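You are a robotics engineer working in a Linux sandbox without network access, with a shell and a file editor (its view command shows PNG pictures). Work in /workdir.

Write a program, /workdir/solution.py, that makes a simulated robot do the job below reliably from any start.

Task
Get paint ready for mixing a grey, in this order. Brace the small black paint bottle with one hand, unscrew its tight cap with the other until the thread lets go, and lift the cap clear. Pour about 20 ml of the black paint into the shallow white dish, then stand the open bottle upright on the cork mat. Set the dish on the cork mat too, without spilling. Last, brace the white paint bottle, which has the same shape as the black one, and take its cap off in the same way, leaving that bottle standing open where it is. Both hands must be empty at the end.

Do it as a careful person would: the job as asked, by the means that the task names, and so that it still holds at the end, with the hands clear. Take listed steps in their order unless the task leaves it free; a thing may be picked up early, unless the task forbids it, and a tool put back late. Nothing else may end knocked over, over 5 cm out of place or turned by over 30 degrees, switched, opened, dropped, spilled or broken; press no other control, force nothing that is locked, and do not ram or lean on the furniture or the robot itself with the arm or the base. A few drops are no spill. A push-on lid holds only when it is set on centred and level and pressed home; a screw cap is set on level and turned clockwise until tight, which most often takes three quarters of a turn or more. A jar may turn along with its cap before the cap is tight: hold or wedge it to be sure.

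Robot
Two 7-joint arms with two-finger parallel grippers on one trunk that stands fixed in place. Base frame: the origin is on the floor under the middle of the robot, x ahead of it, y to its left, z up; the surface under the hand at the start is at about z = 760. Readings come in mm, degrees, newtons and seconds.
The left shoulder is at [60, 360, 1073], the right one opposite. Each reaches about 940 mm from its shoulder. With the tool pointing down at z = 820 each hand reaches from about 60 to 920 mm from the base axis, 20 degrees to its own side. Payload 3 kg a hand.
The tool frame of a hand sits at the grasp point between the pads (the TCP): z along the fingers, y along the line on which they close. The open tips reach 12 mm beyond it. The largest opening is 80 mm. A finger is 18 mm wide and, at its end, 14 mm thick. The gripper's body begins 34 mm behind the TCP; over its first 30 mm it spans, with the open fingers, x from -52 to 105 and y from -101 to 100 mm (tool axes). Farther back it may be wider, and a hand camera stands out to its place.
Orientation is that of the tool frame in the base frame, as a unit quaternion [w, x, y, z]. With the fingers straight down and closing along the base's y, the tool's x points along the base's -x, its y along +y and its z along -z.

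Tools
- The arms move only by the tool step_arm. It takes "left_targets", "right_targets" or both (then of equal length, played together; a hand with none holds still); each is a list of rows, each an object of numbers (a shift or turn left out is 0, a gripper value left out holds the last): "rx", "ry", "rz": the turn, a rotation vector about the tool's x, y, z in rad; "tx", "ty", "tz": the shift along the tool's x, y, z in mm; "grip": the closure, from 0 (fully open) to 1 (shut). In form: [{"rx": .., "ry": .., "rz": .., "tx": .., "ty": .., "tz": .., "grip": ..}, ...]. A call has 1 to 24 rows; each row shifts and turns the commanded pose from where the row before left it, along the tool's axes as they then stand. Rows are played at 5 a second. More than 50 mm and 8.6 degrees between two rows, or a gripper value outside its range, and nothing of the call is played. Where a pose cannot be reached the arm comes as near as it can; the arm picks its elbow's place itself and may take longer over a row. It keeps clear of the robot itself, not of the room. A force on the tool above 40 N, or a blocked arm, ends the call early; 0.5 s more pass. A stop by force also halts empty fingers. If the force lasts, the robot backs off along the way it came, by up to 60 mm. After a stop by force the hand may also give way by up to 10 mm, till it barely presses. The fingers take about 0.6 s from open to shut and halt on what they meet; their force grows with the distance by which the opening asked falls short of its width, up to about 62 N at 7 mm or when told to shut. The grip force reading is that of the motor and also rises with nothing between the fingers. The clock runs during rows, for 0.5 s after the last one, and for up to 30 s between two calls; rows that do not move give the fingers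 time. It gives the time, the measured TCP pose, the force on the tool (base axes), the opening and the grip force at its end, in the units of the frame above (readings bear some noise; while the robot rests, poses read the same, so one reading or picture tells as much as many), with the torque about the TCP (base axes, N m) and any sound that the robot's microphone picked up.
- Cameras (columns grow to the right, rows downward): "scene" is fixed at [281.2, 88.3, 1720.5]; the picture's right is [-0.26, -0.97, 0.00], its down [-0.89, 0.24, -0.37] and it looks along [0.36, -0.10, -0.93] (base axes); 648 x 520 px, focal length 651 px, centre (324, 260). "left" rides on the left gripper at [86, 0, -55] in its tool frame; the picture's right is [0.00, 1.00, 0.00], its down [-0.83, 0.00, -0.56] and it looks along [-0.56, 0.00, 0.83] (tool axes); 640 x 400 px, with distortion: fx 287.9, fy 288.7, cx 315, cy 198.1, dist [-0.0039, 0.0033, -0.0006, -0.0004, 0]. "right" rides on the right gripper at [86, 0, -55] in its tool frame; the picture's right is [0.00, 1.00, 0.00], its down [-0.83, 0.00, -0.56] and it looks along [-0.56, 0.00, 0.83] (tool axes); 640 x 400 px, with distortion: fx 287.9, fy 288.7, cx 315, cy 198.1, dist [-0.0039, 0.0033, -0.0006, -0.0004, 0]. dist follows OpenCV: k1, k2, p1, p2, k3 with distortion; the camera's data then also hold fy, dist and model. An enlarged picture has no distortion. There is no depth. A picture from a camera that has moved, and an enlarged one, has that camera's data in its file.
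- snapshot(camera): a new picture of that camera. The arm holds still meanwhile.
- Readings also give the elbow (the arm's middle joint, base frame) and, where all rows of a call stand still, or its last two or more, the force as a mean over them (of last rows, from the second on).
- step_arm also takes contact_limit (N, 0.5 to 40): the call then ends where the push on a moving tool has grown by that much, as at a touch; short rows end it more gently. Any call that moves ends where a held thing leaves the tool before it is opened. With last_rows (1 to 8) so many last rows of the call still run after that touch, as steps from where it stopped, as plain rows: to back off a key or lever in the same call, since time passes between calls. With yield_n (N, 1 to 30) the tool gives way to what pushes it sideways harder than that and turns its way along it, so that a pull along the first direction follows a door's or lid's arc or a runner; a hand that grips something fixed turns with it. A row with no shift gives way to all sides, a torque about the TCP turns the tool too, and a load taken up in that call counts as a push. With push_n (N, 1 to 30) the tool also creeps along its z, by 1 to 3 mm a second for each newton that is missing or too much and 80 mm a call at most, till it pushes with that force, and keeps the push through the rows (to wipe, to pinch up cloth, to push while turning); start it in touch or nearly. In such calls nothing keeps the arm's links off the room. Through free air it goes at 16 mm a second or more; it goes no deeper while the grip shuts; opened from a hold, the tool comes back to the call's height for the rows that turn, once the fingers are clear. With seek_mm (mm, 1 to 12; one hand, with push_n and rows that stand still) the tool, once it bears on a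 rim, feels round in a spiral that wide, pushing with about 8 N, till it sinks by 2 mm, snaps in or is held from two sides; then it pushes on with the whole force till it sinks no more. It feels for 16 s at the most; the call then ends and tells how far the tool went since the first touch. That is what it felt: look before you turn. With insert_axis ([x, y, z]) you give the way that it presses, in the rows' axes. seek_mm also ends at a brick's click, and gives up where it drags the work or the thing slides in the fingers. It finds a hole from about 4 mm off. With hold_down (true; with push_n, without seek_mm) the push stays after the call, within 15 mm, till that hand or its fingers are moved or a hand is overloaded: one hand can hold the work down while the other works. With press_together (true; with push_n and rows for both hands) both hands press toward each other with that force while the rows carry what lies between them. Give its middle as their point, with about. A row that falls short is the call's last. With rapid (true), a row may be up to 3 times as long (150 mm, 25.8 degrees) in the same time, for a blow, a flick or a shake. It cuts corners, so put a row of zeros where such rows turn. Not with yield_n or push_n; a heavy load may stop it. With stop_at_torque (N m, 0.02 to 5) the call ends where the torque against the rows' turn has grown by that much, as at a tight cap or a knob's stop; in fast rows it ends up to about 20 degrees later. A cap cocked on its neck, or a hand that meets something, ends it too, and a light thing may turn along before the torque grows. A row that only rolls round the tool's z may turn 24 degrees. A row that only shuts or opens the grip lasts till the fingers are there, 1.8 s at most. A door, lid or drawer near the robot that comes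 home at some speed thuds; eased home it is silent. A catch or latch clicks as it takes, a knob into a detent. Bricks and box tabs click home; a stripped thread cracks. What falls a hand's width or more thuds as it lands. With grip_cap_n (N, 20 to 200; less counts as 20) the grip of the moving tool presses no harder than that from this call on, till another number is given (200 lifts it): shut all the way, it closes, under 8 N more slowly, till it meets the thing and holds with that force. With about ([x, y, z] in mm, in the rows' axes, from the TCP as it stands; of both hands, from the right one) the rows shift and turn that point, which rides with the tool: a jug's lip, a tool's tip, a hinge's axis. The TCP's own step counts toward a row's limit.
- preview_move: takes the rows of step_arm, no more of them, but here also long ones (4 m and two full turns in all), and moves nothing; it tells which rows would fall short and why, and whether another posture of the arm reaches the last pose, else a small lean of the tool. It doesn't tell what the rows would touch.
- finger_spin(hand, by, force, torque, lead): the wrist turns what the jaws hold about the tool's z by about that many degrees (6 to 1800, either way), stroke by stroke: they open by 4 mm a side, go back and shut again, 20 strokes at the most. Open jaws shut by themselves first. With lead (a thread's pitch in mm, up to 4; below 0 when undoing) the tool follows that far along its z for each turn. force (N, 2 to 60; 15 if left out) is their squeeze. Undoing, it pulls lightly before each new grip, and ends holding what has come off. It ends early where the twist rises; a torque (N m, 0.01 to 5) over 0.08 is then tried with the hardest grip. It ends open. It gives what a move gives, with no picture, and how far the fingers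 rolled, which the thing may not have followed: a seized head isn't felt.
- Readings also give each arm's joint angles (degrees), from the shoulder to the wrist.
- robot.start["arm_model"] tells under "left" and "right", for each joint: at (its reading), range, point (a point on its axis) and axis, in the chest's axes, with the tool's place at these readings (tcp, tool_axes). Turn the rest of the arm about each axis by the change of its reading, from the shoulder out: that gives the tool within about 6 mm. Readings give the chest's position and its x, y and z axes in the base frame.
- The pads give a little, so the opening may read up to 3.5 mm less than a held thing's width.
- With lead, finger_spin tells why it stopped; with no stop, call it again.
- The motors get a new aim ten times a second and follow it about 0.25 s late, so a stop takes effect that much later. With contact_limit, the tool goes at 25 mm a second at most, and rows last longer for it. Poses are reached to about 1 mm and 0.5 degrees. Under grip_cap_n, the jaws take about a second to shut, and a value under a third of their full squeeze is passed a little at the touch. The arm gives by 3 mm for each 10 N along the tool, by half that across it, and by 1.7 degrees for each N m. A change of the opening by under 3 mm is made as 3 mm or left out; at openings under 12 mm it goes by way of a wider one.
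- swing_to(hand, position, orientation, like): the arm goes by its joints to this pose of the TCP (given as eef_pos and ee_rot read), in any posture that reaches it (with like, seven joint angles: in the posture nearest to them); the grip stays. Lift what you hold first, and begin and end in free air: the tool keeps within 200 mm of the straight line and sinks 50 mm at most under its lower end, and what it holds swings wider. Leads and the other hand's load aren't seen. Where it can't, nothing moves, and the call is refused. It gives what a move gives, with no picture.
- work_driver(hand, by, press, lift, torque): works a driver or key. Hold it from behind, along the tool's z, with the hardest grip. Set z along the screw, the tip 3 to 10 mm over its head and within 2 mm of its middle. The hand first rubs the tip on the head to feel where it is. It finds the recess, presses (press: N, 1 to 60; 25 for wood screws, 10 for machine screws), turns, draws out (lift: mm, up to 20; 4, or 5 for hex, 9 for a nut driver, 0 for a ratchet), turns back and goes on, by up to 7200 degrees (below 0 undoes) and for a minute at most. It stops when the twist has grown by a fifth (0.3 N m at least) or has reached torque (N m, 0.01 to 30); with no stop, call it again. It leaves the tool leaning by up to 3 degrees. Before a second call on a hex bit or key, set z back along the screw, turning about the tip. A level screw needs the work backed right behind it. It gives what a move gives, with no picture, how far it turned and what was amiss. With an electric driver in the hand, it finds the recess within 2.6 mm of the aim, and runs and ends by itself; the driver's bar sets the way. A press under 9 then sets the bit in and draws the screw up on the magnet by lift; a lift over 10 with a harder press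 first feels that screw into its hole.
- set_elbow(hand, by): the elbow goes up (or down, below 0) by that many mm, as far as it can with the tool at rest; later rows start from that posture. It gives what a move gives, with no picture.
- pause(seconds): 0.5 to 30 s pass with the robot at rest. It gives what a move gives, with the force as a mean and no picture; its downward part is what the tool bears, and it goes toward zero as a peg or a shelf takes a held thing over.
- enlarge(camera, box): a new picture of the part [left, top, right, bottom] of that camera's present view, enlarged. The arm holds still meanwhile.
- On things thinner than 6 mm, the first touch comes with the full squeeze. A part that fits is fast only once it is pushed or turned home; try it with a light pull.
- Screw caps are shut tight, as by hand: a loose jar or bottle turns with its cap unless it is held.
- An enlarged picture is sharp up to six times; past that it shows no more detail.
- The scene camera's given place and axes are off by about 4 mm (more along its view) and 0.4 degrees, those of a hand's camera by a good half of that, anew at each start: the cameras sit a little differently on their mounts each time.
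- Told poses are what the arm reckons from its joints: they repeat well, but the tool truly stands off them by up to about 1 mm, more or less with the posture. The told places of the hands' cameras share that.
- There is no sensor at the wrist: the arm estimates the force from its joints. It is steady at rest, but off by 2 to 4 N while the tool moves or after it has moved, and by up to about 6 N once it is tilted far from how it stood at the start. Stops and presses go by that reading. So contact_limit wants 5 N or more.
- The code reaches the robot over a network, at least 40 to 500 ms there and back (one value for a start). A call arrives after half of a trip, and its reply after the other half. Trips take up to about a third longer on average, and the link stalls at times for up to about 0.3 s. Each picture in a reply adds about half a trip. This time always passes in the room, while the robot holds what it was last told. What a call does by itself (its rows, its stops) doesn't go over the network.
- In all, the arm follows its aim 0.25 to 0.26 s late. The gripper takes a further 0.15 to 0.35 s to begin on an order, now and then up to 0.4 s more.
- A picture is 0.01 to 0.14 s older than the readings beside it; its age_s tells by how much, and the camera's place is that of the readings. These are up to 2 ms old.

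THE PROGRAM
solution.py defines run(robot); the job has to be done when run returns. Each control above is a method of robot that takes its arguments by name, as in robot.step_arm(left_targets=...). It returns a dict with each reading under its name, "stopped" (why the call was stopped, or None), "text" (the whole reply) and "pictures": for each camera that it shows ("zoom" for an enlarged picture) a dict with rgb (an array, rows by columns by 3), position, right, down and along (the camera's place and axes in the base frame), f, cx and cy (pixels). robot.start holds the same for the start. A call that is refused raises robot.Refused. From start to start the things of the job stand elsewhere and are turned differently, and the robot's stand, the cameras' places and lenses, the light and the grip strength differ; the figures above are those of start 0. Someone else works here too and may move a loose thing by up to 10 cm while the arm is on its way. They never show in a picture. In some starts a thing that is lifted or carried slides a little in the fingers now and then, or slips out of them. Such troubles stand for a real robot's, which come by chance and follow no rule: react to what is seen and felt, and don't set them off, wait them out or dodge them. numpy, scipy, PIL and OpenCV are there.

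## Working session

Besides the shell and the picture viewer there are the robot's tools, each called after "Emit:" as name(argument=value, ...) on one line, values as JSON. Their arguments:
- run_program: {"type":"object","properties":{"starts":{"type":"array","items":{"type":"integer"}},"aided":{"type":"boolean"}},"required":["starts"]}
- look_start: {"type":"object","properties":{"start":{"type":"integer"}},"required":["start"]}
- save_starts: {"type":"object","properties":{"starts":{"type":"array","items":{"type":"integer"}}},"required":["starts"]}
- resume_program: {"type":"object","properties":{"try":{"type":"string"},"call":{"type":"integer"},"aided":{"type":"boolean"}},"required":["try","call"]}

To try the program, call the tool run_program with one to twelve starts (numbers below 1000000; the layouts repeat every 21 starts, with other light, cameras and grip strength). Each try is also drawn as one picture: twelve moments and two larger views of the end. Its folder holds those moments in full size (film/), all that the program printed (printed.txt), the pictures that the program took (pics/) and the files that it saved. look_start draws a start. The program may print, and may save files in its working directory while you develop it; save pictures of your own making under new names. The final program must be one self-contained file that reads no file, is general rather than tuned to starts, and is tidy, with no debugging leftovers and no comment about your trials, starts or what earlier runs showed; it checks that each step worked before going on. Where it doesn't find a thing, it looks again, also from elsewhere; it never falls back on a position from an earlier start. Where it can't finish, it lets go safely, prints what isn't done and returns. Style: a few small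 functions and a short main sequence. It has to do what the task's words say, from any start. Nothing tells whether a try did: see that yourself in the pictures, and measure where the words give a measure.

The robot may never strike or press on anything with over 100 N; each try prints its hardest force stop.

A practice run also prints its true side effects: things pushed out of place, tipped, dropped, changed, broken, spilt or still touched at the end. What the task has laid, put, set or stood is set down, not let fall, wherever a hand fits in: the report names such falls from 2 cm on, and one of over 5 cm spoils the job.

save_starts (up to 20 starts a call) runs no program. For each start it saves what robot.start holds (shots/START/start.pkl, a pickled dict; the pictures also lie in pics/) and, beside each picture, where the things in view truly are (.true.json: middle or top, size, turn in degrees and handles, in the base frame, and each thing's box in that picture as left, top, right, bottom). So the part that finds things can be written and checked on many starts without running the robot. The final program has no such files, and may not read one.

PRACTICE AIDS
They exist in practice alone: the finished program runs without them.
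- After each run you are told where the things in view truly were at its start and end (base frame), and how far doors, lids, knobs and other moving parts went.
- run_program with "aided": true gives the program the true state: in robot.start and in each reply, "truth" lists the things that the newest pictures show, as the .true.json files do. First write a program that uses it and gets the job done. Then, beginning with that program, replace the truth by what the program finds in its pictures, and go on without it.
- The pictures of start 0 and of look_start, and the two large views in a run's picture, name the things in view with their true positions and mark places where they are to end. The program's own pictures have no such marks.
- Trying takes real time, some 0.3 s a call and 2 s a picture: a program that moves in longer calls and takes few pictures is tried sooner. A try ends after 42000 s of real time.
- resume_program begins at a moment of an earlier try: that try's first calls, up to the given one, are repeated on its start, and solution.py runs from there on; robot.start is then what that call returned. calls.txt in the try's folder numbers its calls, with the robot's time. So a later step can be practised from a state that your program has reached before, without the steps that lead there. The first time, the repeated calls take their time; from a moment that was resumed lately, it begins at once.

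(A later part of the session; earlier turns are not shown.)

```bash
cd /workdir; cat src/c_see.py src/d_things.py
```

```text
# ---------------------------------------------------------------- pictures

def grid(*ranges):
    return np.stack(np.meshgrid(*ranges, indexing="ij"), -1)


def ring(radius, height, count=48):
    return radius * heading(np.arange(count) * 360 / count) + height * Z


def lathe(*profile):
    """Points on circles (radius, height) round the z axis."""
    return np.concatenate([ring(radius, height) for radius, height in profile])


def box(xs, ys, zs):
    return grid(xs, ys, zs).reshape(-1, 3).astype(float)


def mean(values, axis, least=1):
    """Mean of what is not NaN; NaN where fewer than `least` values are there."""
    count = np.isfinite(values).sum(axis)
    return np.where(count >= least, np.nansum(values, axis) / np.maximum(count, 1), np.nan)


class View:
    """A picture with its camera. Whatever the spheres in `cover` hide reads as NaN."""

    def __init__(self, picture, error=np.zeros(3), cover=np.zeros((0, 4))):
        self.axes = np.array([picture[key] for key in ("right", "down", "along")], float)
        self.place = picture["position"] + error @ self.axes
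        self.focal = np.array([picture["f"], picture.get("fy", picture["f"])])
        self.centre = np.array([picture["cx"], picture["cy"]]) - 0.5
        self.rgb = picture["rgb"].astype(np.float32)
        if picture.get("dist") is not None:
            lens = np.r_[np.c_[np.diag(self.focal), self.centre], [Z]]
            self.rgb = cv2.undistort(self.rgb, lens, np.array(picture["dist"], float))
        red, green, blue = np.moveaxis(np.log(cv2.GaussianBlur(self.rgb, (0, 0), 0.8) + 6), -1, 0)
        self.tone = np.dstack([red - blue, green - blue - 0.55 * (red - blue), green])
        hidden = self.covered(cover)
        self.rgb[hidden] = self.tone[hidden] = np.nan
        self.wood = self.cork = None

    def bench_tone(self):
        """The usual tone of the bench in front of the robot."""
        return np.nanmedian(self.tones(box(range(460, 660, 10), range(-400, 400, 10), TABLE)), 0)

    def sort(self, bench):
        """Mark the pixels that show bare wood and those that show cork."""
        red, yellow, _ = np.moveaxis(self.tone - bench, -1, 0)
        warm = np.where(np.isnan(red), np.nan, np.abs(red) < 0.36).astype(np.float32)
        self.wood = warm * (np.abs(yellow) < 0.05)
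        self.cork = warm * (np.abs(yellow - 0.1) < 0.055)

    def covered(self, cover):
        rows, columns = self.rgb.shape[:2]
        pixels = grid(np.arange(2, rows, 4), np.arange(2, columns, 4))[..., ::-1]
        rays = unit(np.dstack([(pixels - self.centre) / self.focal, np.ones(pixels.shape[:2])])) @ self.axes
        centres, radii = cover[:, :3] - self.place, cover[:, 3] + 5
        outside = norm(centres) > radii + 5
        hit = (rays @ centres[outside].T > np.sqrt(norm(centres[outside]) ** 2 - radii[outside] ** 2)).any(-1)
        hidden = cv2.resize(hit.astype(np.uint8), (columns, rows), interpolation=cv2.INTER_NEAREST) > 0
        hidden[:3] = hidden[-3:] = hidden[:, :3] = hidden[:, -3:] = True
        return hidden

    def project(self, points):
        local = (points - self.place) @ self.axes.T
        return self.centre + self.focal * local[..., :2] / np.maximum(local[..., 2:], 1e-3)

    def read(self, image, pixels):
        flat = np.clip(pixels, -9, 9999).astype(np.float32).reshape(-1, 2)
        padded = np.resize(flat, (len(flat) // 1024 + 1, 1024, 2))
        values = cv2.remap(image, padded, None, cv2.INTER_LINEAR, borderValue=(np.nan,) * 3)
        return values.reshape((-1,) + image.shape[2:])[:len(flat)].reshape(pixels.shape[:-1] + image.shape[2:])

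    def tones(self, points):
        """Redness, yellowness and brightness where the points appear."""
        return self.read(self.tone, self.project(points))

    def outline(self, part, count=60):
        """Points round the silhouette of a convex part, and their normals in the picture."""
        pixels = self.project(part)
        hull = cv2.convexHull(pixels.astype(np.float32), returnPoints=False)[:, 0]
        hull = np.r_[hull, hull[0]]
        sides = np.diff(pixels[hull], axis=0)
        length = np.r_[0, np.cumsum(norm(sides))]
        at = (np.arange(count) + 0.5) * length[-1] / count
        along = unit(sides[np.searchsorted(length, at) - 1])
        return np.stack([np.interp(at, length, c) for c in part[hull].T], 1), along[:, ::-1] * [1, -1]


def any_edge(slope):
    return np.sqrt(norm(slope - 0.7 * slope.mean(-1, keepdims=True)))


def dark_inside(slope):
    return np.sqrt(np.maximum(slope.mean(-1), 0))


def fit(views, parts, moves, reach, strength=any_edge):
    """The amounts of `moves` (points -> their shift per mm) that lay the parts' outlines on edges."""
    across, edges, rates = np.arange(-30, 30.1, 0.5), [], []
    for view, part in product(views, parts):
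        if ((part - view.place) @ view.axes[2]).min() > 20:
            points, normals = view.outline(part)
            pixels = view.project(points)
            profile = view.read(view.rgb, pixels[:, None] + across[:, None] * normals[:, None])
            edge = strength(np.gradient(profile, axis=1))
            edges.append(np.nan_to_num(edge - mean(edge, 1)[:, None]))
            rates.append(np.stack([((view.project(points + move(points)) - pixels) * normals).sum(1)
                                   for move in moves]))
    edges, rates, best = np.concatenate(edges), np.concatenate(rates, 1), np.zeros(len(moves))
    rows = np.arange(len(edges))
    for span, count in ((reach, 17), (reach / 8, 7), (reach / 32, 7)):
        tried = best + grid(*[np.linspace(-span, span, count)] * len(moves)).reshape(-1, len(moves))
        low, part = np.divmod(np.clip(2 * tried @ rates + 60, 0, 119.9), 1)
        low = low.astype(int)
        score = (edges[rows, low] * (1 - part) + edges[rows, low + 1] * part).sum(1)
        best = tried[(score - 1e-3 * norm(tried)).argmax()]
    return best


def slides(directions):
    return [lambda points, way=way: way for way in directions]


PADS = [box((-8.5, 10), (side * 39.5, side * 49), (-5.1, 8.9)) for side in (1, -1)]


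def mount_error(pictures):
    """How far a hand's camera sits from its told place, judged by its own open finger pads."""
    views = []
    for picture in pictures:
        views.append(View(picture))
        views[-1].place, views[-1].axes = spot(LENS), axes(LENS).T
    shift = np.zeros(3)
    for reach in (8, 2):
        shift += fit(views, [pad + shift for pad in PADS], slides(np.eye(3)), reach, dark_inside)
    return -shift @ axes(LENS)


# ---------------------------------------------------------------- the things of the job

class Thing:
    """Something that stands on the bench; `frame` sits under its middle.

    `parts` are convex point sets for its outline, `inner` and `outer` pairs of points across that
    outline (x away from the camera), `bulk` spheres that cover it and `grips` tool poses in its frame.
    """
    yaws, step = (0,), 5

    def __init__(self, name, shade=1):
        self.name, self.shade, self.frame = name, shade, None

    @property
    def place(self):
        return spot(self.frame)

    def likeness(self, view, frames):
        """From 0 to 1: paler than the wood all round, and lighter or darker on top."""
        frames = pose(spot(frames), turn(2, bearing(spot(frames) - view.place)))
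        contrast = view.tones(apply(frames, self.inner)) - view.tones(apply(frames, self.outer))
        paler, shaded = -contrast[..., 0] / 0.25, self.shade * contrast[..., 2] / 0.25
        outline = mean(np.clip(np.maximum(paler, shaded / 2), 0, 1), 1, least=0.6 * len(self.inner))
        return outline * np.clip(mean(shaded[:, self.top], 1), 0, 1)

    def search(self, views, middle, spans):
        """The best frame on a grid round a point, and its likeness in each view."""
        places = middle + box(*[np.arange(-span, span + 1, self.step) for span in spans], 0)
        frames = pose(places[:, None], turn(2, self.yaws)).reshape(-1, 4, 4)
        seen = np.array([self.likeness(view, frames) for view in views])
        best = agreement(seen).argmax()
        return frames[best], seen[:, best]

    def settle(self, views, frame, reaches=(8, 2)):
        """The frame near this one at which the outline lies on the pictures' edges."""
        for reach in reaches:
            moves = slides([X, Y]) + [lambda points: np.cross(Z, points - spot(frame)) / 100] * (len(self.yaws) > 1)
            x, y, *twist = fit(views, [apply(frame, part) for part in self.parts], moves, reach)
            frame = shifted(frame, [x, y, 0]) @ pose(rot=turn(2, np.degrees(sum(twist) / 100)))
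        return frame

    def approach(self, tools):
        """The poses from which the tool comes in: high over the thing, then next to it."""
        near = tools @ pose([0, 0, -45])
        return [shifted(near, 90 * Z), near]


def agreement(seen):
    return np.nansum(seen, 0) / (np.isfinite(seen).sum(0) + 0.25)


class Bottle(Thing):
    radius, height, opening, width, pace = 17.5, 100.0, 80, (29, 38), 20
    body = lathe((17.5, 0), (17.5, 72), (13, 81))
    parts, open_parts = (body, lathe((12, 84), (12, 100))), (body, lathe((9.5, 84), (9.5, 96)))
    inner = np.r_[box(0, (-11, 11), (15, 35, 55)), box(-4, (-13.5, 13.5), 75), [[-14, 0, 76], [-12, 0, 10]],
                  box(0, (-5, 5), 92), [[4, 0, 94]]]
    outer = np.r_[box(0, (-24, 24), (15, 35, 55)), box(-4, (-24, 24), 75), [[-28, 0, 0], [-28, 0, 0]],
                  box(0, (-22, 22), 92), [[26, 0, 100]]]
    top = [6, 7, 8]
    bulk = beads([0, 0, 12], [0, 0, 82], 18, 5)
    grips = [pose([0, 0, height], pointing(0, pitch)) for height, pitch in ((53, 8), (55, 18), (62, 40))]
    home, capped = None, True

    def approach(self, tools):
        near = shifted(tools, -60 * heading(bearing(tools[..., :3, 2])))
        return [shifted(near, 120 * Z), near]


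class Cap(Thing):
    radius, height, opening, width, pace = 12.0, 16.0, 38, (19, 27), 25
    bulk = beads([0, 0, 8], [0, 0, 8], 14, 1)
    grips = [pose([0, 0, 14], pointing(0, 60))]


class Dish(Thing):
    radius, height, opening, width, pace = 46.0, 25.0, 17, (0.5, 9), 10
    parts = (lathe((36, 0), (45.5, 25)),)
    inner = ring(41, 23, 12)
    outer = ring(53, 12.5, 12) + ring(12.5, 0, 12)[:, :1] * Z
    top = slice(None)
    bulk = np.c_[ring(31, 14, 10), np.full(10, 17)]
    grips = [pose([-43.7, 0, 24], turn(1, 180 - 21) @ turn(2, flip)) for flip in (90, -90)]


class Mat(Thing):
    radius, height, half = 115.0, 8.0, np.array([57.5, 100])
    parts = (box((-57.5, 57.5), (-100, 100), 8),)
    yaws, step = range(-90, 90, 10), 12
    border = np.r_[box((-1, 1), (-0.8, -0.4, 0, 0.4, 0.8), 0), box((-0.7, 0, 0.7), (-1, 1), 0)]
    inner, outer = border * [49, 91, 0] + 8 * Z, border * [68, 111, 0]

    def likeness(self, view, frames):
        """From 0 to 1: cork inside the outline and none outside."""
        inner, outer = (view.read(view.cork, view.project(apply(frames, points)))
                        for points in (self.inner, self.outer))
        return np.minimum(mean(inner * (1 - outer), 1, least=8) / 0.8, 1)

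    def margin(self, places):
        """How far places lie inside the mat's edge."""
        return (self.half - np.abs((places - self.place) @ axes(self.frame))[..., :2]).min(-1)


class Bench:
    """Where the bench is bare, and how far any point is from the clutter on it."""
    cell = 10
    cells = [200, -850, TABLE] + cell * grid(range(90), range(171), range(45))

    def __init__(self, views, things):
        floor = self.cells[:, :, 0]
        tones = mean(np.array([view.tones(floor[:40, 55:116]) for view in views]), 0)
        rise = np.median(np.nan_to_num(tones[2:] - tones[:-2]) @ [1, 0, 1], 1)
        self.edge = floor[rise.argmax() + 1, 0, 0]
        self.middle = np.array([max(self.edge + 90, 510), -20, TABLE])
        empty = False
        for view in views:
            bare = cv2.erode(np.nan_to_num(view.wood + view.cork).clip(0, 1), np.ones((3, 3)))
            empty = empty | (view.read(bare, view.project(self.cells[:, :, :30:2])) > 0.9)
        tops = np.where(empty.any(-1), empty.argmax(-1), empty.shape[-1]) * 2.0 * self.cell
        tops[floor[..., 0] < self.edge + 25] = 0
        for thing in things:
            tops[norm(floor - thing.place) < thing.radius + 16] = 0
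        tall = ndimage.binary_propagation(ndimage.binary_opening(tops > 30, np.ones((2, 2))), mask=tops > 0)
        self.tops = np.where(tall, np.maximum(tops, 100), 0)
        solid = self.cells[..., 2] - TABLE < self.tops[..., None]
        self.distance = ndimage.distance_transform_edt(~solid, self.cell) - self.cell / 2
        self.bare = ndimage.distance_transform_edt(~tall & (floor[..., 0] > self.edge), self.cell) - self.cell

    def lookup(self, table, points):
        index = np.moveaxis((points - self.cells[0, 0, 0]) / self.cell, -1, 0)[:table.ndim]
        return ndimage.map_coordinates(table, index, order=1, mode="nearest")
```

```bash
cd /workdir; cat src/e_rig.py src/f_plan.py
```

```text
# ---------------------------------------------------------------- the robot and what it knows

class Rig:
    """The robot's newest readings, the poses it aims at, and the things round it."""

    def __init__(self, robot):
        self.robot, self.now = robot, {key: value for key, value in robot.start.items() if key.startswith(HANDS)}
        self.aim = {hand: self.tool(hand) for hand in HANDS}
        self.held, self.grip = dict.fromkeys(HANDS), dict.fromkeys(HANDS)
        self.way_out = {hand: [] for hand in HANDS}
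        self.black, self.white = Bottle("black bottle", shade=-1), Bottle("white bottle")
        self.dish, self.mat, self.caps = Dish("dish"), Mat("cork mat"), []
        self.bench, self.camera_error, self.bench_tone = None, {}, {}

    def tool(self, hand):
        w, *xyz = self.now[hand + "_ee_rot"]
        return pose(self.now[hand + "_eef_pos"], Rotation.from_quat([*xyz, w]).as_matrix())

    def posture(self, hand):
        return np.array(self.now[hand + "_joint angles"], float)

    def gap(self, hand):
        return self.now[hand + "_finger_gap"]

    def holder(self, thing):
        return next((hand for hand in HANDS if self.held[hand] is thing), None)

    def carried(self, hand):
        """The frame of what a hand holds."""
        return self.aim[hand] @ np.linalg.inv(self.grip[hand])

    def standing(self):
        return [thing for thing in [self.black, self.white, self.dish] + self.caps
                if thing.frame is not None and not self.holder(thing)]

    def arm(self, hand, q=None):
        """Spheres (x, y, z, radius) round an arm, its fingers and its load."""
        extra = load(self.held[hand], self.grip[hand], self.gap(hand))
        return np.c_[spheres(hand, self.posture(hand) if q is None else q, extra)]

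    def call(self, control, **arguments):
        """Use a control; gives why it was stopped, if it was."""
        reply = getattr(self.robot, control)(**arguments)
        self.now.update({key: reply[key] for key in self.now if key in reply})
        return reply["stopped"]

    def glide(self, hand, keys, step=30, degrees=7, **options):
        """Move along straight lines through poses; gives why the move was stopped, if it was."""
        keys = [self.aim[hand], *keys]
        poses = keys[:1] + [p for a, b in zip(keys, keys[1:]) for p in line(a, b, step, degrees)]
        for first in range(0, len(poses) - 1, 24):
            part = np.array(poses[first:first + 25])
            shifts, twists = offset(part[:-1], part[1:])
            rows = np.c_[np.einsum("nij,ni->nj", axes(part[:-1]), shifts), twists].tolist()
            rows = [dict(zip(("tx", "ty", "tz", "rx", "ry", "rz"), row)) for row in rows]
            stopped = self.call("step_arm", **{hand + "_targets": rows}, **options)
            self.aim[hand] = part[-1]
            if stopped or norm(spot(self.tool(hand)) - spot(part[-1])) > 10:
                self.aim[hand] = self.tool(hand)
                return stopped or "it fell short"
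        return None

    def move(self, hand, keys, step=30, degrees=7):
        """Like glide, for a move that nothing should stop."""
        stopped = self.glide(hand, keys, step, degrees)
        if stopped:
            raise Retry(f"the {hand} hand was stopped: {stopped}")

    def jaws(self, hand, opening):
        self.call("step_arm", **{hand + "_targets": [{"grip": 1 - opening / 80}, {}, {}]})

    def swing(self, hand, q):
        tool = chain(hand, q)[-1]
        *xyz, w = Rotation.from_matrix(axes(tool)).as_quat().tolist()
        stopped = self.call("swing_to", hand=hand, position=spot(tool).tolist(), orientation=[w, *xyz],
                            like=q.tolist())
        self.aim[hand] = self.tool(hand) if stopped else tool
        if stopped:
            raise Retry(f"the {hand} arm was stopped: {stopped}")

    def picture(self, camera):
        """A new picture, and the spheres that may hide things in it."""
        return self.robot.snapshot(camera=camera)["pictures"][camera], np.vstack([self.arm(h) for h in HANDS])

    def view(self, camera, shot=None):
        picture, cover = shot or self.picture(camera)
        view = View(picture, self.camera_error.get(camera, np.zeros(3)), cover)
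        view.sort(self.bench_tone.setdefault(camera, view.bench_tone()))
        return view


def load(thing, grip, gap):
    """Spheres round the fingers and a thing in them, in the tool frame."""
    if thing is None:
        return fingers(gap)
    return np.r_[fingers(gap), np.c_[apply(np.linalg.inv(grip), thing.bulk[:, :3]), thing.bulk[:, 3]]]


# ---------------------------------------------------------------- planning

Way = namedtuple("Way", "cost hand grip frames first last")
TRUNK = beads([-20, 0, 760], [-20, 0, 1080], 150, 4)
LIFT = 18
TILTS = (0, 20, 40, 60, 75, 90, 112)


class Space:
    """What is in the way of one arm that has `extra` spheres on its tool."""

    def __init__(self, rig, hand, extra, ignore=None, other=None):
        self.hand, self.extra, self.bench = hand, extra, rig.bench
        self.things = [thing for thing in rig.standing() if thing is not ignore]
        self.balls = np.r_[rig.arm(OTHER[hand]) if other is None else other, rig.arm(hand)[:len(SHAPE[0])], TRUNK]

    def outside(self, centres, radii, body):
        """The least distance from spheres to anything; the first `body` of them also keep off the bench top."""
        squares = (centres ** 2).sum(-1)[..., None] + (self.balls[:, :3] ** 2).sum(-1) - 2 * centres @ self.balls[:, :3].T
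        room = (np.sqrt(np.abs(squares)) - self.balls[:, 3]).min(-1)
        height = centres[..., 2] - TABLE
        room[:, :body] = np.minimum(room, np.minimum(height, 730 - height))[:, :body]
        if self.bench:
            room = np.minimum(room, self.bench.lookup(self.bench.distance, centres))
        for thing in self.things:
            aside = norm((centres - thing.place)[..., :2]) - thing.radius
            over = centres[..., 2] - thing.place[2] - thing.height
            room = np.minimum(room, np.hypot(np.maximum(aside, 0), np.maximum(over, 0)))
        return (room - radii).min(-1)

    def round_tool(self, tools):
        balls = np.r_[SHAPE[-1][1:], self.extra]
        return self.outside(apply(tools, balls[:, :3]), balls[:, 3], len(SHAPE[-1]) - 1)

    def round_arm(self, q):
        centres, radii = spheres(self.hand, q, self.extra)
        fore, tool = np.flatnonzero(LINK_OF == 4)[:4], np.flatnonzero(LINK_OF == 6)[1:]
        folded = norm(centres[:, fore, None] - centres[:, None, tool]) - radii[fore, None] - radii[tool]
        first = np.flatnonzero(LINK_OF == 3)[0]
        return np.minimum(self.outside(centres[:, first:], radii[first:], len(RADII) - first), folded.min((1, 2)) + 10)

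    def rehearse(self, q, keys, cost):
        """Follow stacks of key poses from postures q. Gives the rows that get through, their costs and ends."""
        rows = np.arange(len(q))
        margin, limit = self.round_arm(q).min(initial=7) - 1, slack(q).min(initial=10) - 1
        for a, b in zip(keys, keys[1:]):
            if not len(rows):
                break
            poses = line(a[rows], b[rows], 25, 8)
            shift, twist = offset(a[rows], b[rows])
            length, alive = norm(shift) + 150 * norm(twist), np.arange(len(rows))
            for tools in poses:
                after = follow(self.hand, q, tools[alive])
                keep = slack(after) > limit
                room = self.round_arm(after[keep])
                keep[keep], room = room > margin, room[room > margin]
                travel, q, alive = norm(after - q)[keep], after[keep], alive[keep]
                strain = (np.maximum(30 - room, 0) / 12) ** 2 + (np.maximum(28 - slack(q), 0) / 10) ** 2
                cost = cost[keep] + length[alive] / len(poses) * (1 + strain) + travel
            rows = rows[alive]
        return rows, cost, q

    def first_postures(self, tools):
        """A random clear posture for each pose, NaN where there is none."""
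        q = np.full((len(tools), 7), np.nan)
        kinds, kind = np.unique(tools.reshape(-1, 16).round(3), axis=0, return_inverse=True)
        for k, tool in enumerate(kinds.reshape(-1, 4, 4)):
            options, mine = postures(self.hand, tool), kind.ravel() == k
            options = options[self.round_arm(options) > 20]
            if len(options):
                q[mine] = RANDOM.choice(options, mine.sum())
        return q

    def ways(self, grip, frames, keys, cost, now, fresh, most=600):
        """Those of many sampled paths that the arm can follow, cheapest first."""
        fits = np.isfinite(cost)
        for tools in keys[not fresh:]:
            fits[fits] = (norm(spot(tools[fits]) - SHOULDER[self.hand]) < 915) & (self.round_tool(tools[fits]) > 6)
        rows = np.flatnonzero(fits)[:2 * most]
        q = self.first_postures(keys[0][rows]) if fresh else np.tile(now, (len(rows), 1))
        rows, q = rows[np.isfinite(q[:, 0])][:most], q[np.isfinite(q[:, 0])][:most]
        through, cost, last = self.rehearse(q, [tools[rows] for tools in keys], cost[rows] + norm(q - now))
        return [Way(cost[k], self.hand, grip, [f[rows[through[k]]] for f in frames], q[through[k]], last[k])
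                for k in cost.argsort()]

    def route(self, start, goal):
        """Postures along a clear path in joint space."""
        margin = min(25, self.round_arm(np.array([start, goal])).min() - 3)
        for count, spread in ((1, 0), (150, 15), (300, 35), (600, 60), (1500, 60)):
            vias = start + (goal - start) * np.sort(RANDOM.random((count, 2, 1)), 1)
            vias = np.clip(vias + RANDOM.normal(0, spread, (count, 1, 7)), JOINT_LOW + 12, JOINT_HIGH - 12)
            paths = np.concatenate([np.tile(start, (count, 1, 1)), vias, np.tile(goal, (count, 1, 1))], 1)
            for leg, part in product((1, 0, 2), np.linspace(0, 1, 20)):
                q = paths[:, leg] + part * (paths[:, leg + 1] - paths[:, leg])
                paths = paths[self.round_arm(q) > margin]
            if len(paths):
                best = paths[norm(np.diff(paths, axis=1)).sum(1).argmin()]
                return best[[0, 3]] if spread == 0 else best
        raise Retry(f"no clear way for the {self.hand} arm")


def sample(rig, thing, errand, hand, grip, frame=None, q=None, count=3000):
    """Ways to run an errand with a thing held at `frame` in posture q, or taken up anew if these are None.

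    An errand turns a stack of first frames into random frames for the thing to go through, and their costs.
    """
    fresh = frame is None
    if fresh:
        start, q = pose(thing.place, turn(2, 10 * RANDOM.integers(36, size=count))), rig.posture(hand)
    else:
        start = np.tile(frame, (count, 1, 1))
    frames, cost = errand(rig, thing, start)
    keys = [frame @ grip for frame in [start] + frames]
    before = thing.approach(keys[0]) if fresh else []
    after = [] if errand is to_pour else thing.approach(keys[-1])[::-1]
    space = Space(rig, hand, load(thing, grip, thing.opening), ignore=thing)
    return space.ways(grip, [start] + frames, before + keys + after, cost, q, fresh)


def plan_anew(rig, thing, errand, grips=None):
    found = [way for hand, grip in product(HANDS, grips or thing.grips) for way in sample(rig, thing, errand, hand, grip)]
    return sorted(found, key=lambda way: way.cost)


def plan(rig, thing, errand):
    """Ways to run an errand, in the present grip if there is one; cheapest first."""
    hand = rig.holder(thing)
    if hand:
        return sample(rig, thing, errand, hand, rig.grip[hand], rig.carried(hand), rig.posture(hand))
    return plan_anew(rig, thing, errand)


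def imagined(rig, thing, frame):
    """A copy of the rig with the hands at rest and a thing standing at a frame, and the copy of that thing."""
    twin, thing = deepcopy((rig, thing), {id(rig.robot): rig.robot, id(rig.bench): rig.bench})
    thing.frame, twin.held = frame, dict.fromkeys(HANDS)
    twin.now.update({hand + "_joint angles": lookout(hand, *LOOKOUTS[-1]) for hand in HANDS})
    return twin, thing


def plan_change(rig, thing, works):
    """A way to stand a thing somewhere else, such that `works(rig, thing)` holds afterwards."""
    tried = []
    for way in plan(rig, thing, to_middle):
        place = spot(way.frames[-1])
        if len(tried) < 8 and all(norm(place - other) > 60 for other in tried):
            tried.append(place)
            if len(works(*imagined(rig, thing, pose(place)))) > 3:
                return way
    return None


def yaw_of(frames):
    return bearing(frames[..., :3, 0])


def turned(start, spread):
    """Random yaws round those of the frames."""
    return yaw_of(start) + np.clip(RANDOM.laplace(0, spread, len(start)), -160, 160)


def ferry(start, places, yaws):
    """Random paths to places: just over the bench, or now and then high over what stands there."""
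    count = len(start)
    high = RANDOM.random(count) < 0.15
    level = TABLE + np.where(high, 125, LIFT)
    first, last = (np.c_[p[:, :2], np.maximum(p[:, 2], level)] for p in (spot(start), places))
    detour = RANDOM.normal(size=(count, 3)) * RANDOM.choice([0, 40, 120], (count, 1)) * (1 - Z)
    halfway = yaws + (yaw_of(start) - yaws) * RANDOM.uniform(-0.1, 1.1, count)
    return [pose(first, axes(start)), pose((first + last) / 2 + detour, turn(2, halfway)),
            pose(last, turn(2, yaws)), pose(places, turn(2, yaws))], 800.0 * high


def scatter(middle, spread, count):
    return middle * (1 - Z) + TABLE * Z + RANDOM.normal(0, spread, (count, 3)) * (1 - Z)


def crowding(rig, thing, places, wanted):
    """A cost for leaving a thing at places: endless where it cannot stand, and growing near other things."""
    rooms = [norm((places - other.place)[:, :2]) - other.radius for other in rig.standing() if other is not thing]
    room = np.min(rooms + [-rig.mat.margin(places)], 0) - thing.radius
    stands = (room > 25) & (rig.bench.lookup(rig.bench.bare, places) > thing.radius + 15)
    return np.where(stands, 8 * np.maximum(wanted - room, 0), np.inf)


def to_side(rig, thing, start):
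    """To a free place close by."""
    places = scatter(spot(start), 130, len(start))
    frames, cost = ferry(start, places, turned(start, 25))
    return frames, cost + crowding(rig, thing, places, 130)


def to_middle(rig, thing, start):
    """To a free place that both hands reach well."""
    places = scatter(rig.bench.middle, 90, len(start))
    frames, cost = ferry(start, places, turned(start, 50))
    return frames, cost + crowding(rig, thing, places, 110) + 5 * norm(places - rig.bench.middle)


def to_home(rig, thing, start):
    """Back to where it was first taken, turned as it was then if that can be done."""
    astray = RANDOM.random(len(start)) < 0.3
    yaws = yaw_of(start) + (yaw_of(thing.home) - yaw_of(start) + 180) % 360 - 180
    frames, cost = ferry(start, np.tile(spot(thing.home), (len(start), 1)), np.where(astray, turned(start, 50), yaws))
    return frames, cost + 3000 * astray


def to_mat(rig, thing, start):
    """The bottle goes to one end of the mat and the dish to the rest of it."""
    across, along = (20, (55, 70)) if isinstance(thing, Bottle) else (5, (5, 46))
    count = len(start)
    local = np.c_[RANDOM.uniform(-across, across, count),
                  RANDOM.uniform(*along, count) * RANDOM.choice([-1, 1], count), np.full(count, rig.mat.height)]
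    return ferry(start, apply(rig.mat.frame, local), turned(start, 50))


def pouring(dish, yaw, tilt):
    """The bottle's frame at a tilt, with its lip over the dish and its side clear of the rim."""
    ahead = np.interp(tilt, TILTS, (-78, -52, -16, -10, -10, -8, -5))
    height = np.interp(tilt, TILTS, (96 + LIFT, 112, 94, 72, 58, 48, 48))
    return pose(dish, turn(2, yaw)) @ pose([ahead, 0, height], turn(1, tilt)) @ pose([-9.5, 0, -96])


def to_pour(rig, thing, start):
    """To the dish, and through all the tilts that pouring may need, swivelling a little on the way."""
    yaws = turned(start, 50)
    swivel = RANDOM.uniform(-50, 50, len(start)) * RANDOM.integers(2, size=len(start))
    tilted = [pouring(rig.dish.place, yaws + swivel * min(tilt / 60, 1), tilt) for tilt in TILTS]
    frames, cost = ferry(start, spot(tilted[0]), yaws)
    return frames + tilted[1:], cost


def to_brace(distance):
    """An errand that brings a bottle about this far toward the middle."""
    def errand(rig, thing, start):
        if not distance:
            return [], np.zeros(len(start))
        places = scatter(thing.place + distance * unit(rig.bench.middle - thing.place), distance / 4, len(start))
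        frames, cost = ferry(start, places, turned(start, 60))
        return frames, cost + crowding(rig, thing, places, 0)
    return errand


def twists(rig, bottle, brace, count=120):
    """Ways for the other hand to face the bracing one, turn the cap and lift it off."""
    hand, grip, cap = OTHER[brace.hand], Cap.grips[0], Cap("cap")
    arcs = RANDOM.choice([(-45, 45), (-45, 45), (-50, 10), (-10, 50)], count)
    frames = [brace.frames[-1] @ pose([0, 0, 84], turn(2, 180 + end)) for end in arcs.T]
    frames += [shifted(frames[1], 30 * Z), brace.frames[-1] @ pose([90, 0, 124], turn(2, 180 + arcs.mean(1)))]
    keys = cap.approach(frames[0] @ grip) + [frame @ grip for frame in frames]
    bracing = rig.arm(brace.hand, brace.last)[np.flatnonzero(LINK_OF < 6)]
    space = Space(rig, hand, load(None, None, cap.opening), ignore=bottle, other=bracing)
    return space.ways(grip, frames, keys, 15.0 * (90 - np.diff(arcs)[:, 0]), rig.posture(hand), True)


def plan_uncapping(rig, bottle):
    """A way for each hand. The bottle stays where it is if both can work there."""
    for distance in (0, 60, 120, 200):
        braces = {}
        for way in plan_anew(rig, bottle, to_brace(distance), bottle.grips[:1]):
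            braces.setdefault((way.hand, round(yaw_of(way.frames[-1]) / 10), way.last[6] > 0), way)
        pairs = [(brace, twist) for brace in braces.values() for twist in twists(rig, bottle, brace)[:1]]
        pairs.sort(key=lambda pair: pair[0].cost + pair[1].cost)
        for brace, twist in pairs[:8] if bottle is rig.black else []:
            if len(sample(rig, bottle, to_pour, brace.hand, brace.grip, brace.frames[-1], brace.last)) > 10:
                return brace, twist
        if pairs:
            return pairs[0]
    raise Stuck(f"the hands cannot both get at the {bottle.name}")
```

```bash
cd /workdir; cat src/g_look.py src/h_act.py src/i_pour.py; cat dev/fake.py dev/all.sh dev/lib.py dev/data.py dev/mont.py; ls runs
```

```text
# ---------------------------------------------------------------- looking

NEUTRAL = np.array([0, 0, 0, 110, 0, 80, 0])
LOOKOUTS = [((430, 40, 1160), (560, 40, TABLE)), ((620, 300, 1160), (660, 300, TABLE)),
            ((400, 470, 1180), (580, 230, TABLE))]


def lookout(hand, place, target):
    """A posture in which a hand's camera looks at a point; y counts toward the hand's own side."""
    place, target = np.array([place, target]) * [1, -SIDE[hand], 1]
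    along = unit(target - place)
    right = unit(np.cross(X, along))
    options = postures(hand, pose(place, np.c_[right, np.cross(along, right), along]) @ np.linalg.inv(LENS))
    return options[norm(options - NEUTRAL).argmin()]


def travel(rig, hand, goal):
    """Swing an empty hand to a posture, clear of everything."""
    if np.abs(goal - rig.posture(hand)).max() > 4:
        path = Space(rig, hand, fingers(rig.gap(hand))).route(rig.posture(hand), goal)
        for a, b in zip(path, path[1:]):
            for q in np.linspace(a, b, int(np.abs(b - a).max() / 70) + 2)[1:]:
                rig.swing(hand, q)


def back_out(rig, hand):
    rig.move(hand, rig.way_out[hand], step=20)
    rig.way_out[hand] = []


def rest(rig):
    """Draw the empty hands back to where they overlook the bench."""
    free = [hand for hand in HANDS if not rig.held[hand]]
    for hand in sorted(free, key=lambda hand: -rig.aim[hand][2, 3]):
        back_out(rig, hand)
        travel(rig, hand, lookout(hand, *LOOKOUTS[-1]))


def survey(rig, jitter=0):
    """Find the things and the clutter from several places with both hands' cameras."""
    rest(rig)
    views = []
    for hand in HANDS:
        rig.jaws(hand, 80)
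        shots = []
        for place, target in LOOKOUTS:
            travel(rig, hand, lookout(hand, place + RANDOM.uniform(-jitter, jitter, 3), target))
            shots.append(rig.picture(hand))
        rig.camera_error[hand] = mount_error([picture for picture, _ in shots])
        views += [rig.view(hand, shot) for shot in shots]
    for thing in (rig.mat, rig.dish, rig.black, rig.white):
        find(rig, thing, views)
    rig.bench = Bench(views, rig.standing())
    rig.camera_error["scene"] = np.zeros(3)
    scene = rig.view("scene")
    parts = [apply(thing.frame, part) for thing in (rig.mat, rig.dish, rig.black, rig.white) for part in thing.parts]
    rig.camera_error["scene"] = -scene.axes @ np.r_[fit([scene], parts, slides([X, Y]), 22), 0]


def find(rig, thing, views):
    frame, seen = thing.search(views, np.array([610, 0, TABLE]), (300, 560))
    if agreement(seen) < (0.6 if thing is rig.mat else 0.78):
        raise Lost(f"the {thing.name} was not found")
    if thing is not rig.mat and rig.mat.margin(spot(frame)) > 0:
        frame = shifted(frame, rig.mat.height * Z)
    thing.frame = thing.settle(views, frame, (12, 3))


def has_moved(thing, views):
    """Follow a thing if it is no longer where it was."""
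    _, here = thing.search(views, thing.place, (thing.step, thing.step))
    if np.isnan(here).all() or np.nanmax(here) > 0.85:
        return False
    frame, there = thing.search(views, thing.place, (120, 120))
    if agreement(there) > max(0.66, agreement(here) + 0.12):
        thing.frame = thing.settle(views, frame)
        return True
    if (here < 0.3).sum() > 1 and np.nanmax(here) < 0.5:
        raise Lost(f"the {thing.name} is not where it was")
    return False


def look(rig, hand=None, target=None):
    """Check that everything is where it was, and place `target` exactly with a hand's camera."""
    views = {camera: rig.view(camera) for camera in HANDS + ("scene",)}
    moved = [thing.name for thing in (rig.black, rig.white, rig.dish, rig.mat)
             if not rig.holder(thing) and has_moved(thing, list(views.values()))]
    if moved:
        raise Retry(f"the {' and the '.join(moved)} moved")
    if target:
        target.frame = target.settle([views[hand]], target.frame, (10, 3, 1))


# ---------------------------------------------------------------- handling

def holds(rig, hand, thing):
    return thing.width[0] < rig.gap(hand) < thing.width[1]


def take(rig, thing, way):
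    """Bring the open hand round a thing, looking again at each stage, and grip it."""
    hand = way.hand
    if rig.holder(thing):
        return
    rig.jaws(hand, thing.opening)
    travel(rig, hand, way.first)
    for stage in (0, 1, 2):
        look(rig, hand, thing)
        frame = pose(thing.place, axes(way.frames[0]))
        poses = thing.approach(frame @ way.grip) + [frame @ way.grip]
        rig.way_out[hand] = poses[1::-1] if stage else []
        rig.move(hand, poses[stage:stage + 2], step=18)
    rig.jaws(hand, 0)
    if not holds(rig, hand, thing):
        rig.jaws(hand, thing.opening)
        raise Lost(f"the {thing.name} was missed")
    rig.held[hand], rig.grip[hand], rig.way_out[hand] = thing, way.grip, []


def carry(rig, hand, frames):
    thing = rig.held[hand]
    stopped = rig.glide(hand, [frame @ rig.grip[hand] for frame in frames], thing.pace, thing.pace / 4)
    if not holds(rig, hand, thing):
        let_go(rig, hand)
        raise Lost(f"the {thing.name} slipped out")
    if stopped:
        raise Retry(f"the {hand} hand was stopped: {stopped}")


def level_under(rig, place):
    return TABLE + rig.mat.height * (rig.mat.margin(place) > 0)


def lower(rig, hand):
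    """Let what a hand holds down until it stands."""
    place = spot(rig.carried(hand))
    bottom = shifted(rig.aim[hand], (level_under(rig, place) - place[2] - 7) * Z)
    for _ in range(3):
        before = rig.aim[hand][2, 3]
        stopped = rig.glide(hand, [bottom], step=2, contact_limit=6)
        if not stopped or rig.aim[hand][2, 3] < bottom[2, 3] + 10 or before - rig.aim[hand][2, 3] < 1:
            return


def let_go(rig, hand):
    thing, frame = rig.held[hand], rig.carried(hand)
    frame[2, 3] = level_under(rig, spot(frame))
    thing.frame = pose(spot(frame))
    rig.jaws(hand, thing.opening)
    rig.held[hand], rig.way_out[hand] = None, thing.approach(rig.aim[hand])[::-1]


def fetch(rig, thing, errand):
    """A way to run an errand, after making room for it or changing hands if need be."""
    for _ in range(3):
        ways = plan(rig, thing, errand) or plan(rig, thing, errand)
        if ways:
            return ways[0]
        way = plan_change(rig, thing, lambda twin, same: plan(twin, same, errand))
        if way:
            deliver(rig, thing, way)
        elif rig.holder(thing) or errand is not to_pour:
            break
        else:
            way = plan_change(rig, rig.dish, lambda twin, _: plan(twin, twin.black, to_pour))
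            deliver(rig, rig.dish, way or fetch(rig, rig.dish, to_middle))
    raise Stuck(f"there is no way to carry the {thing.name}")


def deliver(rig, thing, way):
    """Carry a thing along a way, stand it there and draw back."""
    take(rig, thing, way)
    carry(rig, way.hand, way.frames[1:-1] + [shifted(way.frames[-1], (TABLE + LIFT - way.frames[-1][2, 3]) * Z)])
    if way.frames[-1][2, 3] > TABLE:
        look(rig)
    lower(rig, way.hand)
    let_go(rig, way.hand)
    rest(rig)


def set_down(rig, thing, errand):
    deliver(rig, thing, fetch(rig, thing, errand))


def unscrew(rig, cap, twist, slide):
    """Turn a cap back stroke by stroke, until a light pull takes it off."""
    hand, (first, last, lifted, away) = twist.hand, [shifted(f, slide) @ twist.grip for f in twist.frames]
    arc = np.degrees(norm(offset(first, last)[1]))
    rig.jaws(hand, cap.opening)
    travel(rig, hand, twist.first)
    rig.way_out[hand] = [lifted, away]
    rig.move(hand, cap.approach(first), step=18)
    for done in np.arange(0, 1200, arc):
        rise = [min(angle / 90, 3) * Z for angle in (done, done + arc)]
        rig.move(hand, [shifted(first, rise[0])], step=10, degrees=8)
        rig.jaws(hand, 0)
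        if not holds(rig, hand, cap):
            break
        rig.move(hand, [shifted(last, rise[1])], degrees=8)
        if done + arc > 350:
            if not rig.glide(hand, [shifted(last, 18 * Z)], step=1.5, contact_limit=9) and holds(rig, hand, cap):
                rig.held[hand], rig.grip[hand], rig.way_out[hand] = cap, twist.grip, []
                return carry(rig, hand, [tool @ np.linalg.inv(twist.grip) for tool in (lifted, away)])
            rig.move(hand, [shifted(last, rise[1])], step=3)
        rig.jaws(hand, cap.opening)
    rig.jaws(hand, cap.opening)
    raise Stuck("the cap did not come off")


def uncap(rig, bottle):
    """Brace a bottle with one hand, unscrew its cap with the other and put the cap aside."""
    if bottle.capped:
        brace, twist = plan_uncapping(rig, bottle)
        take(rig, bottle, brace)
        bottle.home = rig.carried(brace.hand) if bottle.home is None else bottle.home
        if brace.frames[1:]:
            carry(rig, brace.hand, brace.frames[1:-1])
            lower(rig, brace.hand)
        cap = Cap("cap")
        unscrew(rig, cap, twist, (spot(rig.carried(brace.hand)) - spot(brace.frames[-1])) * (1 - Z))
        bottle.capped, bottle.parts = False, bottle.open_parts
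        rig.caps.append(cap)
    for cap in rig.caps:
        if rig.holder(cap):
            set_down(rig, cap, to_side)


def leave_in_place(rig, bottle):
    """Let go of a bottle where it stood before it was braced."""
    hand = rig.holder(bottle)
    place = spot(rig.carried(hand)) if hand else bottle.place
    if norm((place - spot(bottle.home))[:2]) > 8:
        set_down(rig, bottle, to_home)
    elif hand:
        let_go(rig, hand)
        rest(rig)


def pour(rig):
    way = fetch(rig, rig.black, to_pour)
    take(rig, rig.black, way)
    carry(rig, way.hand, way.frames[1:-6])
    look(rig)
    carry(rig, way.hand, way.frames[-6:] + way.frames[-2:-8:-1])
"""Offline logic test: ideal robot, true places, real clutter maps."""
import lib
from lib import *
import time,warnings,pickle,os,sys
warnings.simplefilter('ignore')
class Fake:
    class Refused(Exception): pass
    def __init__(s,start):
        s.q={h:lookout(h,*LOOKOUTS[-1]) for h in HANDS}; s.g={h:80. for h in HANDS}; s.cmd={h:chain(h,s.q[h])[-1] for h in HANDS}
        s.start=s.reply(); s.calls=0; s.rows=0; s.log=[]; s.minroom=99
    def reply(s,stopped=None):
        r={'stopped':stopped}
        for h in HANDS:
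            T=chain(h,s.q[h])[-1]; x,y,z,w=Rotation.from_matrix(axes(T)).as_quat()
            r.update({h+'_eef_pos':spot(T),h+'_ee_rot':[w,x,y,z],h+'_joint angles':s.q[h],h+'_finger_gap':s.g[h]})
        return r
    def swing_to(s,hand,position,orientation,like):
        s.calls+=1; s.q[hand]=np.array(like); s.cmd[hand]=chain(hand,like)[-1]; return s.reply()
    def step_arm(s,contact_limit=None,**k):
        s.calls+=1; (n,rows),=k.items(); h=n.split('_')[0]
        for r in rows:
            s.rows+=1
            if 'grip' in r:
                s.g[h]=80*(1-r['grip'])
                if r['grip']==1:
                    z=s.cmd[h][2,3]-TABLE; s.g[h]=3 if z<40 else 33 if z<80 else 23
            T=s.cmd[h]@pose([r.get(a,0) for a in('tx','ty','tz')],Rotation.from_rotvec([r.get(a,0) for a in('rx','ry','rz')]).as_matrix())
            if contact_limit==6:
                f=spot(T@np.linalg.inv(s.rig.grip[h]))
                if f[2]<level_under(s.rig,f)-1: return s.reply('contact')
            q=follow(h,s.q[h][None],T[None])[0]
            if not slack(q)>2: print('   FELL SHORT',h,s.q[h].round()); return s.reply('short')
            s.q[h]=q; s.cmd[h]=T
        return s.reply()
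def bench_of(s):
    fn=f'/tmp/bench{s}.pkl'
    if not os.path.exists(fn):
        vs=[v for v in views_of(s)[3:] if v.cam!='scene']; tr=truth(s)
        ths=[Bottle('black',-1),Bottle('white'),Dish('dish')]
        for th in ths: th.frame=pose([*tr[th.name],TABLE])
        pickle.dump(Bench(vs,ths).__dict__,open(fn,'wb'))
    b=Bench.__new__(Bench); b.__dict__=pickle.load(open(fn,'rb')); return b
lib.look=lambda *a,**k:None
_take=lib.take; _plan=lib.plan; _pu=lib.plan_uncapping
def take(rig,thing,way):
    if not rig.holder(thing): rig.robot.log.append('%s:%s%d/%d'%(thing.name[:2].upper(),way.hand[0],yaw_of(way.frames[0]),np.degrees(np.arcsin(-way.grip[2,2]))))
    _take(rig,thing,way)
def plan(rig,thing,errand,**k):
    w=_plan(rig,thing,errand,**k); hi='^' if w and w[0].frames[1][2,3]>TABLE+124.5 else ''
    rig.robot.log.append('%s%s(%d%s)'%('' if rig is rig.robot.rig else '?',errand.__name__.replace('to_','')[:3],len(w),hi)); return w
def plan_uncapping(rig,b):
    a,t=_pu(rig,b); d=norm(spot(a.frames[-1])-b.place); rig.robot.log.append('U%s'%('' if d<1 else '%d'%d)); return a,t
lib.take=take; lib.plan=plan; lib.plan_uncapping=plan_uncapping
def trial(s,shake=0):
    f=Fake(s); rig=f.rig=Rig(f); tr=truth(s); rig.bench=bench_of(s%21)
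    for th,n in((rig.black,'black'),(rig.white,'white'),(rig.dish,'dish'),(rig.mat,'mat')): th.frame=pose([*tr[n],TABLE])
    if shake:
        rng=np.random.default_rng(shake*100+s); th=[rig.black,rig.white,rig.dish][rng.integers(3)]
        for _ in range(99):
            p=th.place+rng.uniform(60,100)*heading(rng.uniform(0,360))
            if np.isfinite(crowding(rig,th,p[None],0))[0]: th.frame=pose(p); f.log.append('moved %s %s'%(th.name[:2],p[:2].round())); break
    t=time.time()
    try:
        for step in (lambda:uncap(rig,rig.black),lambda:pour(rig),lambda:set_down(rig,rig.black,to_mat),lambda:set_down(rig,rig.dish,to_mat),lambda:uncap(rig,rig.white),lambda:leave_in_place(rig,rig.white)):
            step(); f.log.append('|')
    except Retry as e: f.log.append('FAIL '+str(e))
    print(s,' '.join(f.log),'%d calls %.0fs'%(f.calls,time.time()-t),flush=True)
if __name__=='__main__':
    for s in eval(sys.argv[1]): trial(s,int(sys.argv[2]) if len(sys.argv)>2 else 0)
export OMP_NUM_THREADS=1 OPENBLAS_NUM_THREADS=1; cd /workdir/dev
(python fake.py "range(0,11)" $1 > /tmp/a.txt 2>&1 &  python fake.py "range(11,21)" $1 > /tmp/b.txt 2>&1; wait); cat /tmp/a.txt /tmp/b.txt
import glob,sys
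for f in sorted(glob.glob('/workdir/src/*.py')): exec(compile(open(f).read(),f,'exec'))
from data import *
from mont import mont,save
def cover_of(r):
    out=[]
    for h in HANDS:
        out+=[np.c_[spheres(h,r[h+'_joint angles'],fingers(r[h+'_finger_gap']))]]
    return np.concatenate(out)
def views_of(s):
    sv=survey(s)
    err={c:mount_error([p for cc,p,r in sv if cc==c]) for c in HANDS}; err['scene']=np.zeros(3)
    vs=[(c,View(p,err[c],cover_of(r))) for c,p,r in sv]
    for c in err:
        b=np.nanmedian([v.bench_tone() for cc,v in vs if cc==c],0)
        for cc,v in vs:
            if cc==c: v.sort(b); v.cam=c
    return [v for c,v in vs]
import pickle,glob,json,numpy as np
def survey(s):
    return pickle.load(open(glob.glob(f'/workdir/runs/00[78]_start{s}/survey.pkl')[0],'rb'))
def truth(s):
    out={}
    for k in (s%21,s%21+21):
        if k>39: continue
        for c in ['scene','left','right']:
            for t in json.load(open(f'/workdir/shots/{k}/pics/000_{c}.true.json'))['things']:
                if 'centre' in t and t['name']!='lid': out.setdefault(t['name'],np.array(t['centre'][:2]))
                if 'top' in t: out.setdefault(t['name'],np.array(t['top'][:2]))
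    o={'black':out['black paint bottle'],'white':out['white paint bottle'],'dish':out['paint dish'],'mat':out.get('cork piercing mat')}
    if o['mat'] is None: o['mat']={5:np.array([695.,-85]),16:np.array([695.,-135])}[s%21]
    return o
import pickle,sys,numpy as np,cv2
def mont(ims,cols=3,w=640,h=400):
    ims=[cv2.resize(i,(int(i.shape[1]*min(w/i.shape[1],h/i.shape[0])),int(i.shape[0]*min(w/i.shape[1],h/i.shape[0]))),interpolation=cv2.INTER_AREA) for i in ims]
    rows=(len(ims)+cols-1)//cols
    out=np.zeros((rows*h,cols*w,3),np.uint8)
    for k,i in enumerate(ims):
        out[k//cols*h:k//cols*h+i.shape[0],k%cols*w:k%cols*w+i.shape[1]]=i
    return out
def save(n,im): cv2.imwrite(n,im[...,::-1])
if __name__=='__main__':
    s=pickle.load(open(sys.argv[1],'rb'))
    save('/tmp/m.png',mont([p['rgb'] for c,p,r in s][1:]))
003_start0
004_start0
005_start16
006_start16
007_start0
007_start1
007_start10
007_start11
007_start2
007_start3
007_start4
007_start5
007_start6
007_start7
007_start8
007_start9
008_start12
008_start13
008_start14
008_start15
008_start16
008_start17
008_start18
008_start19
008_start20
```

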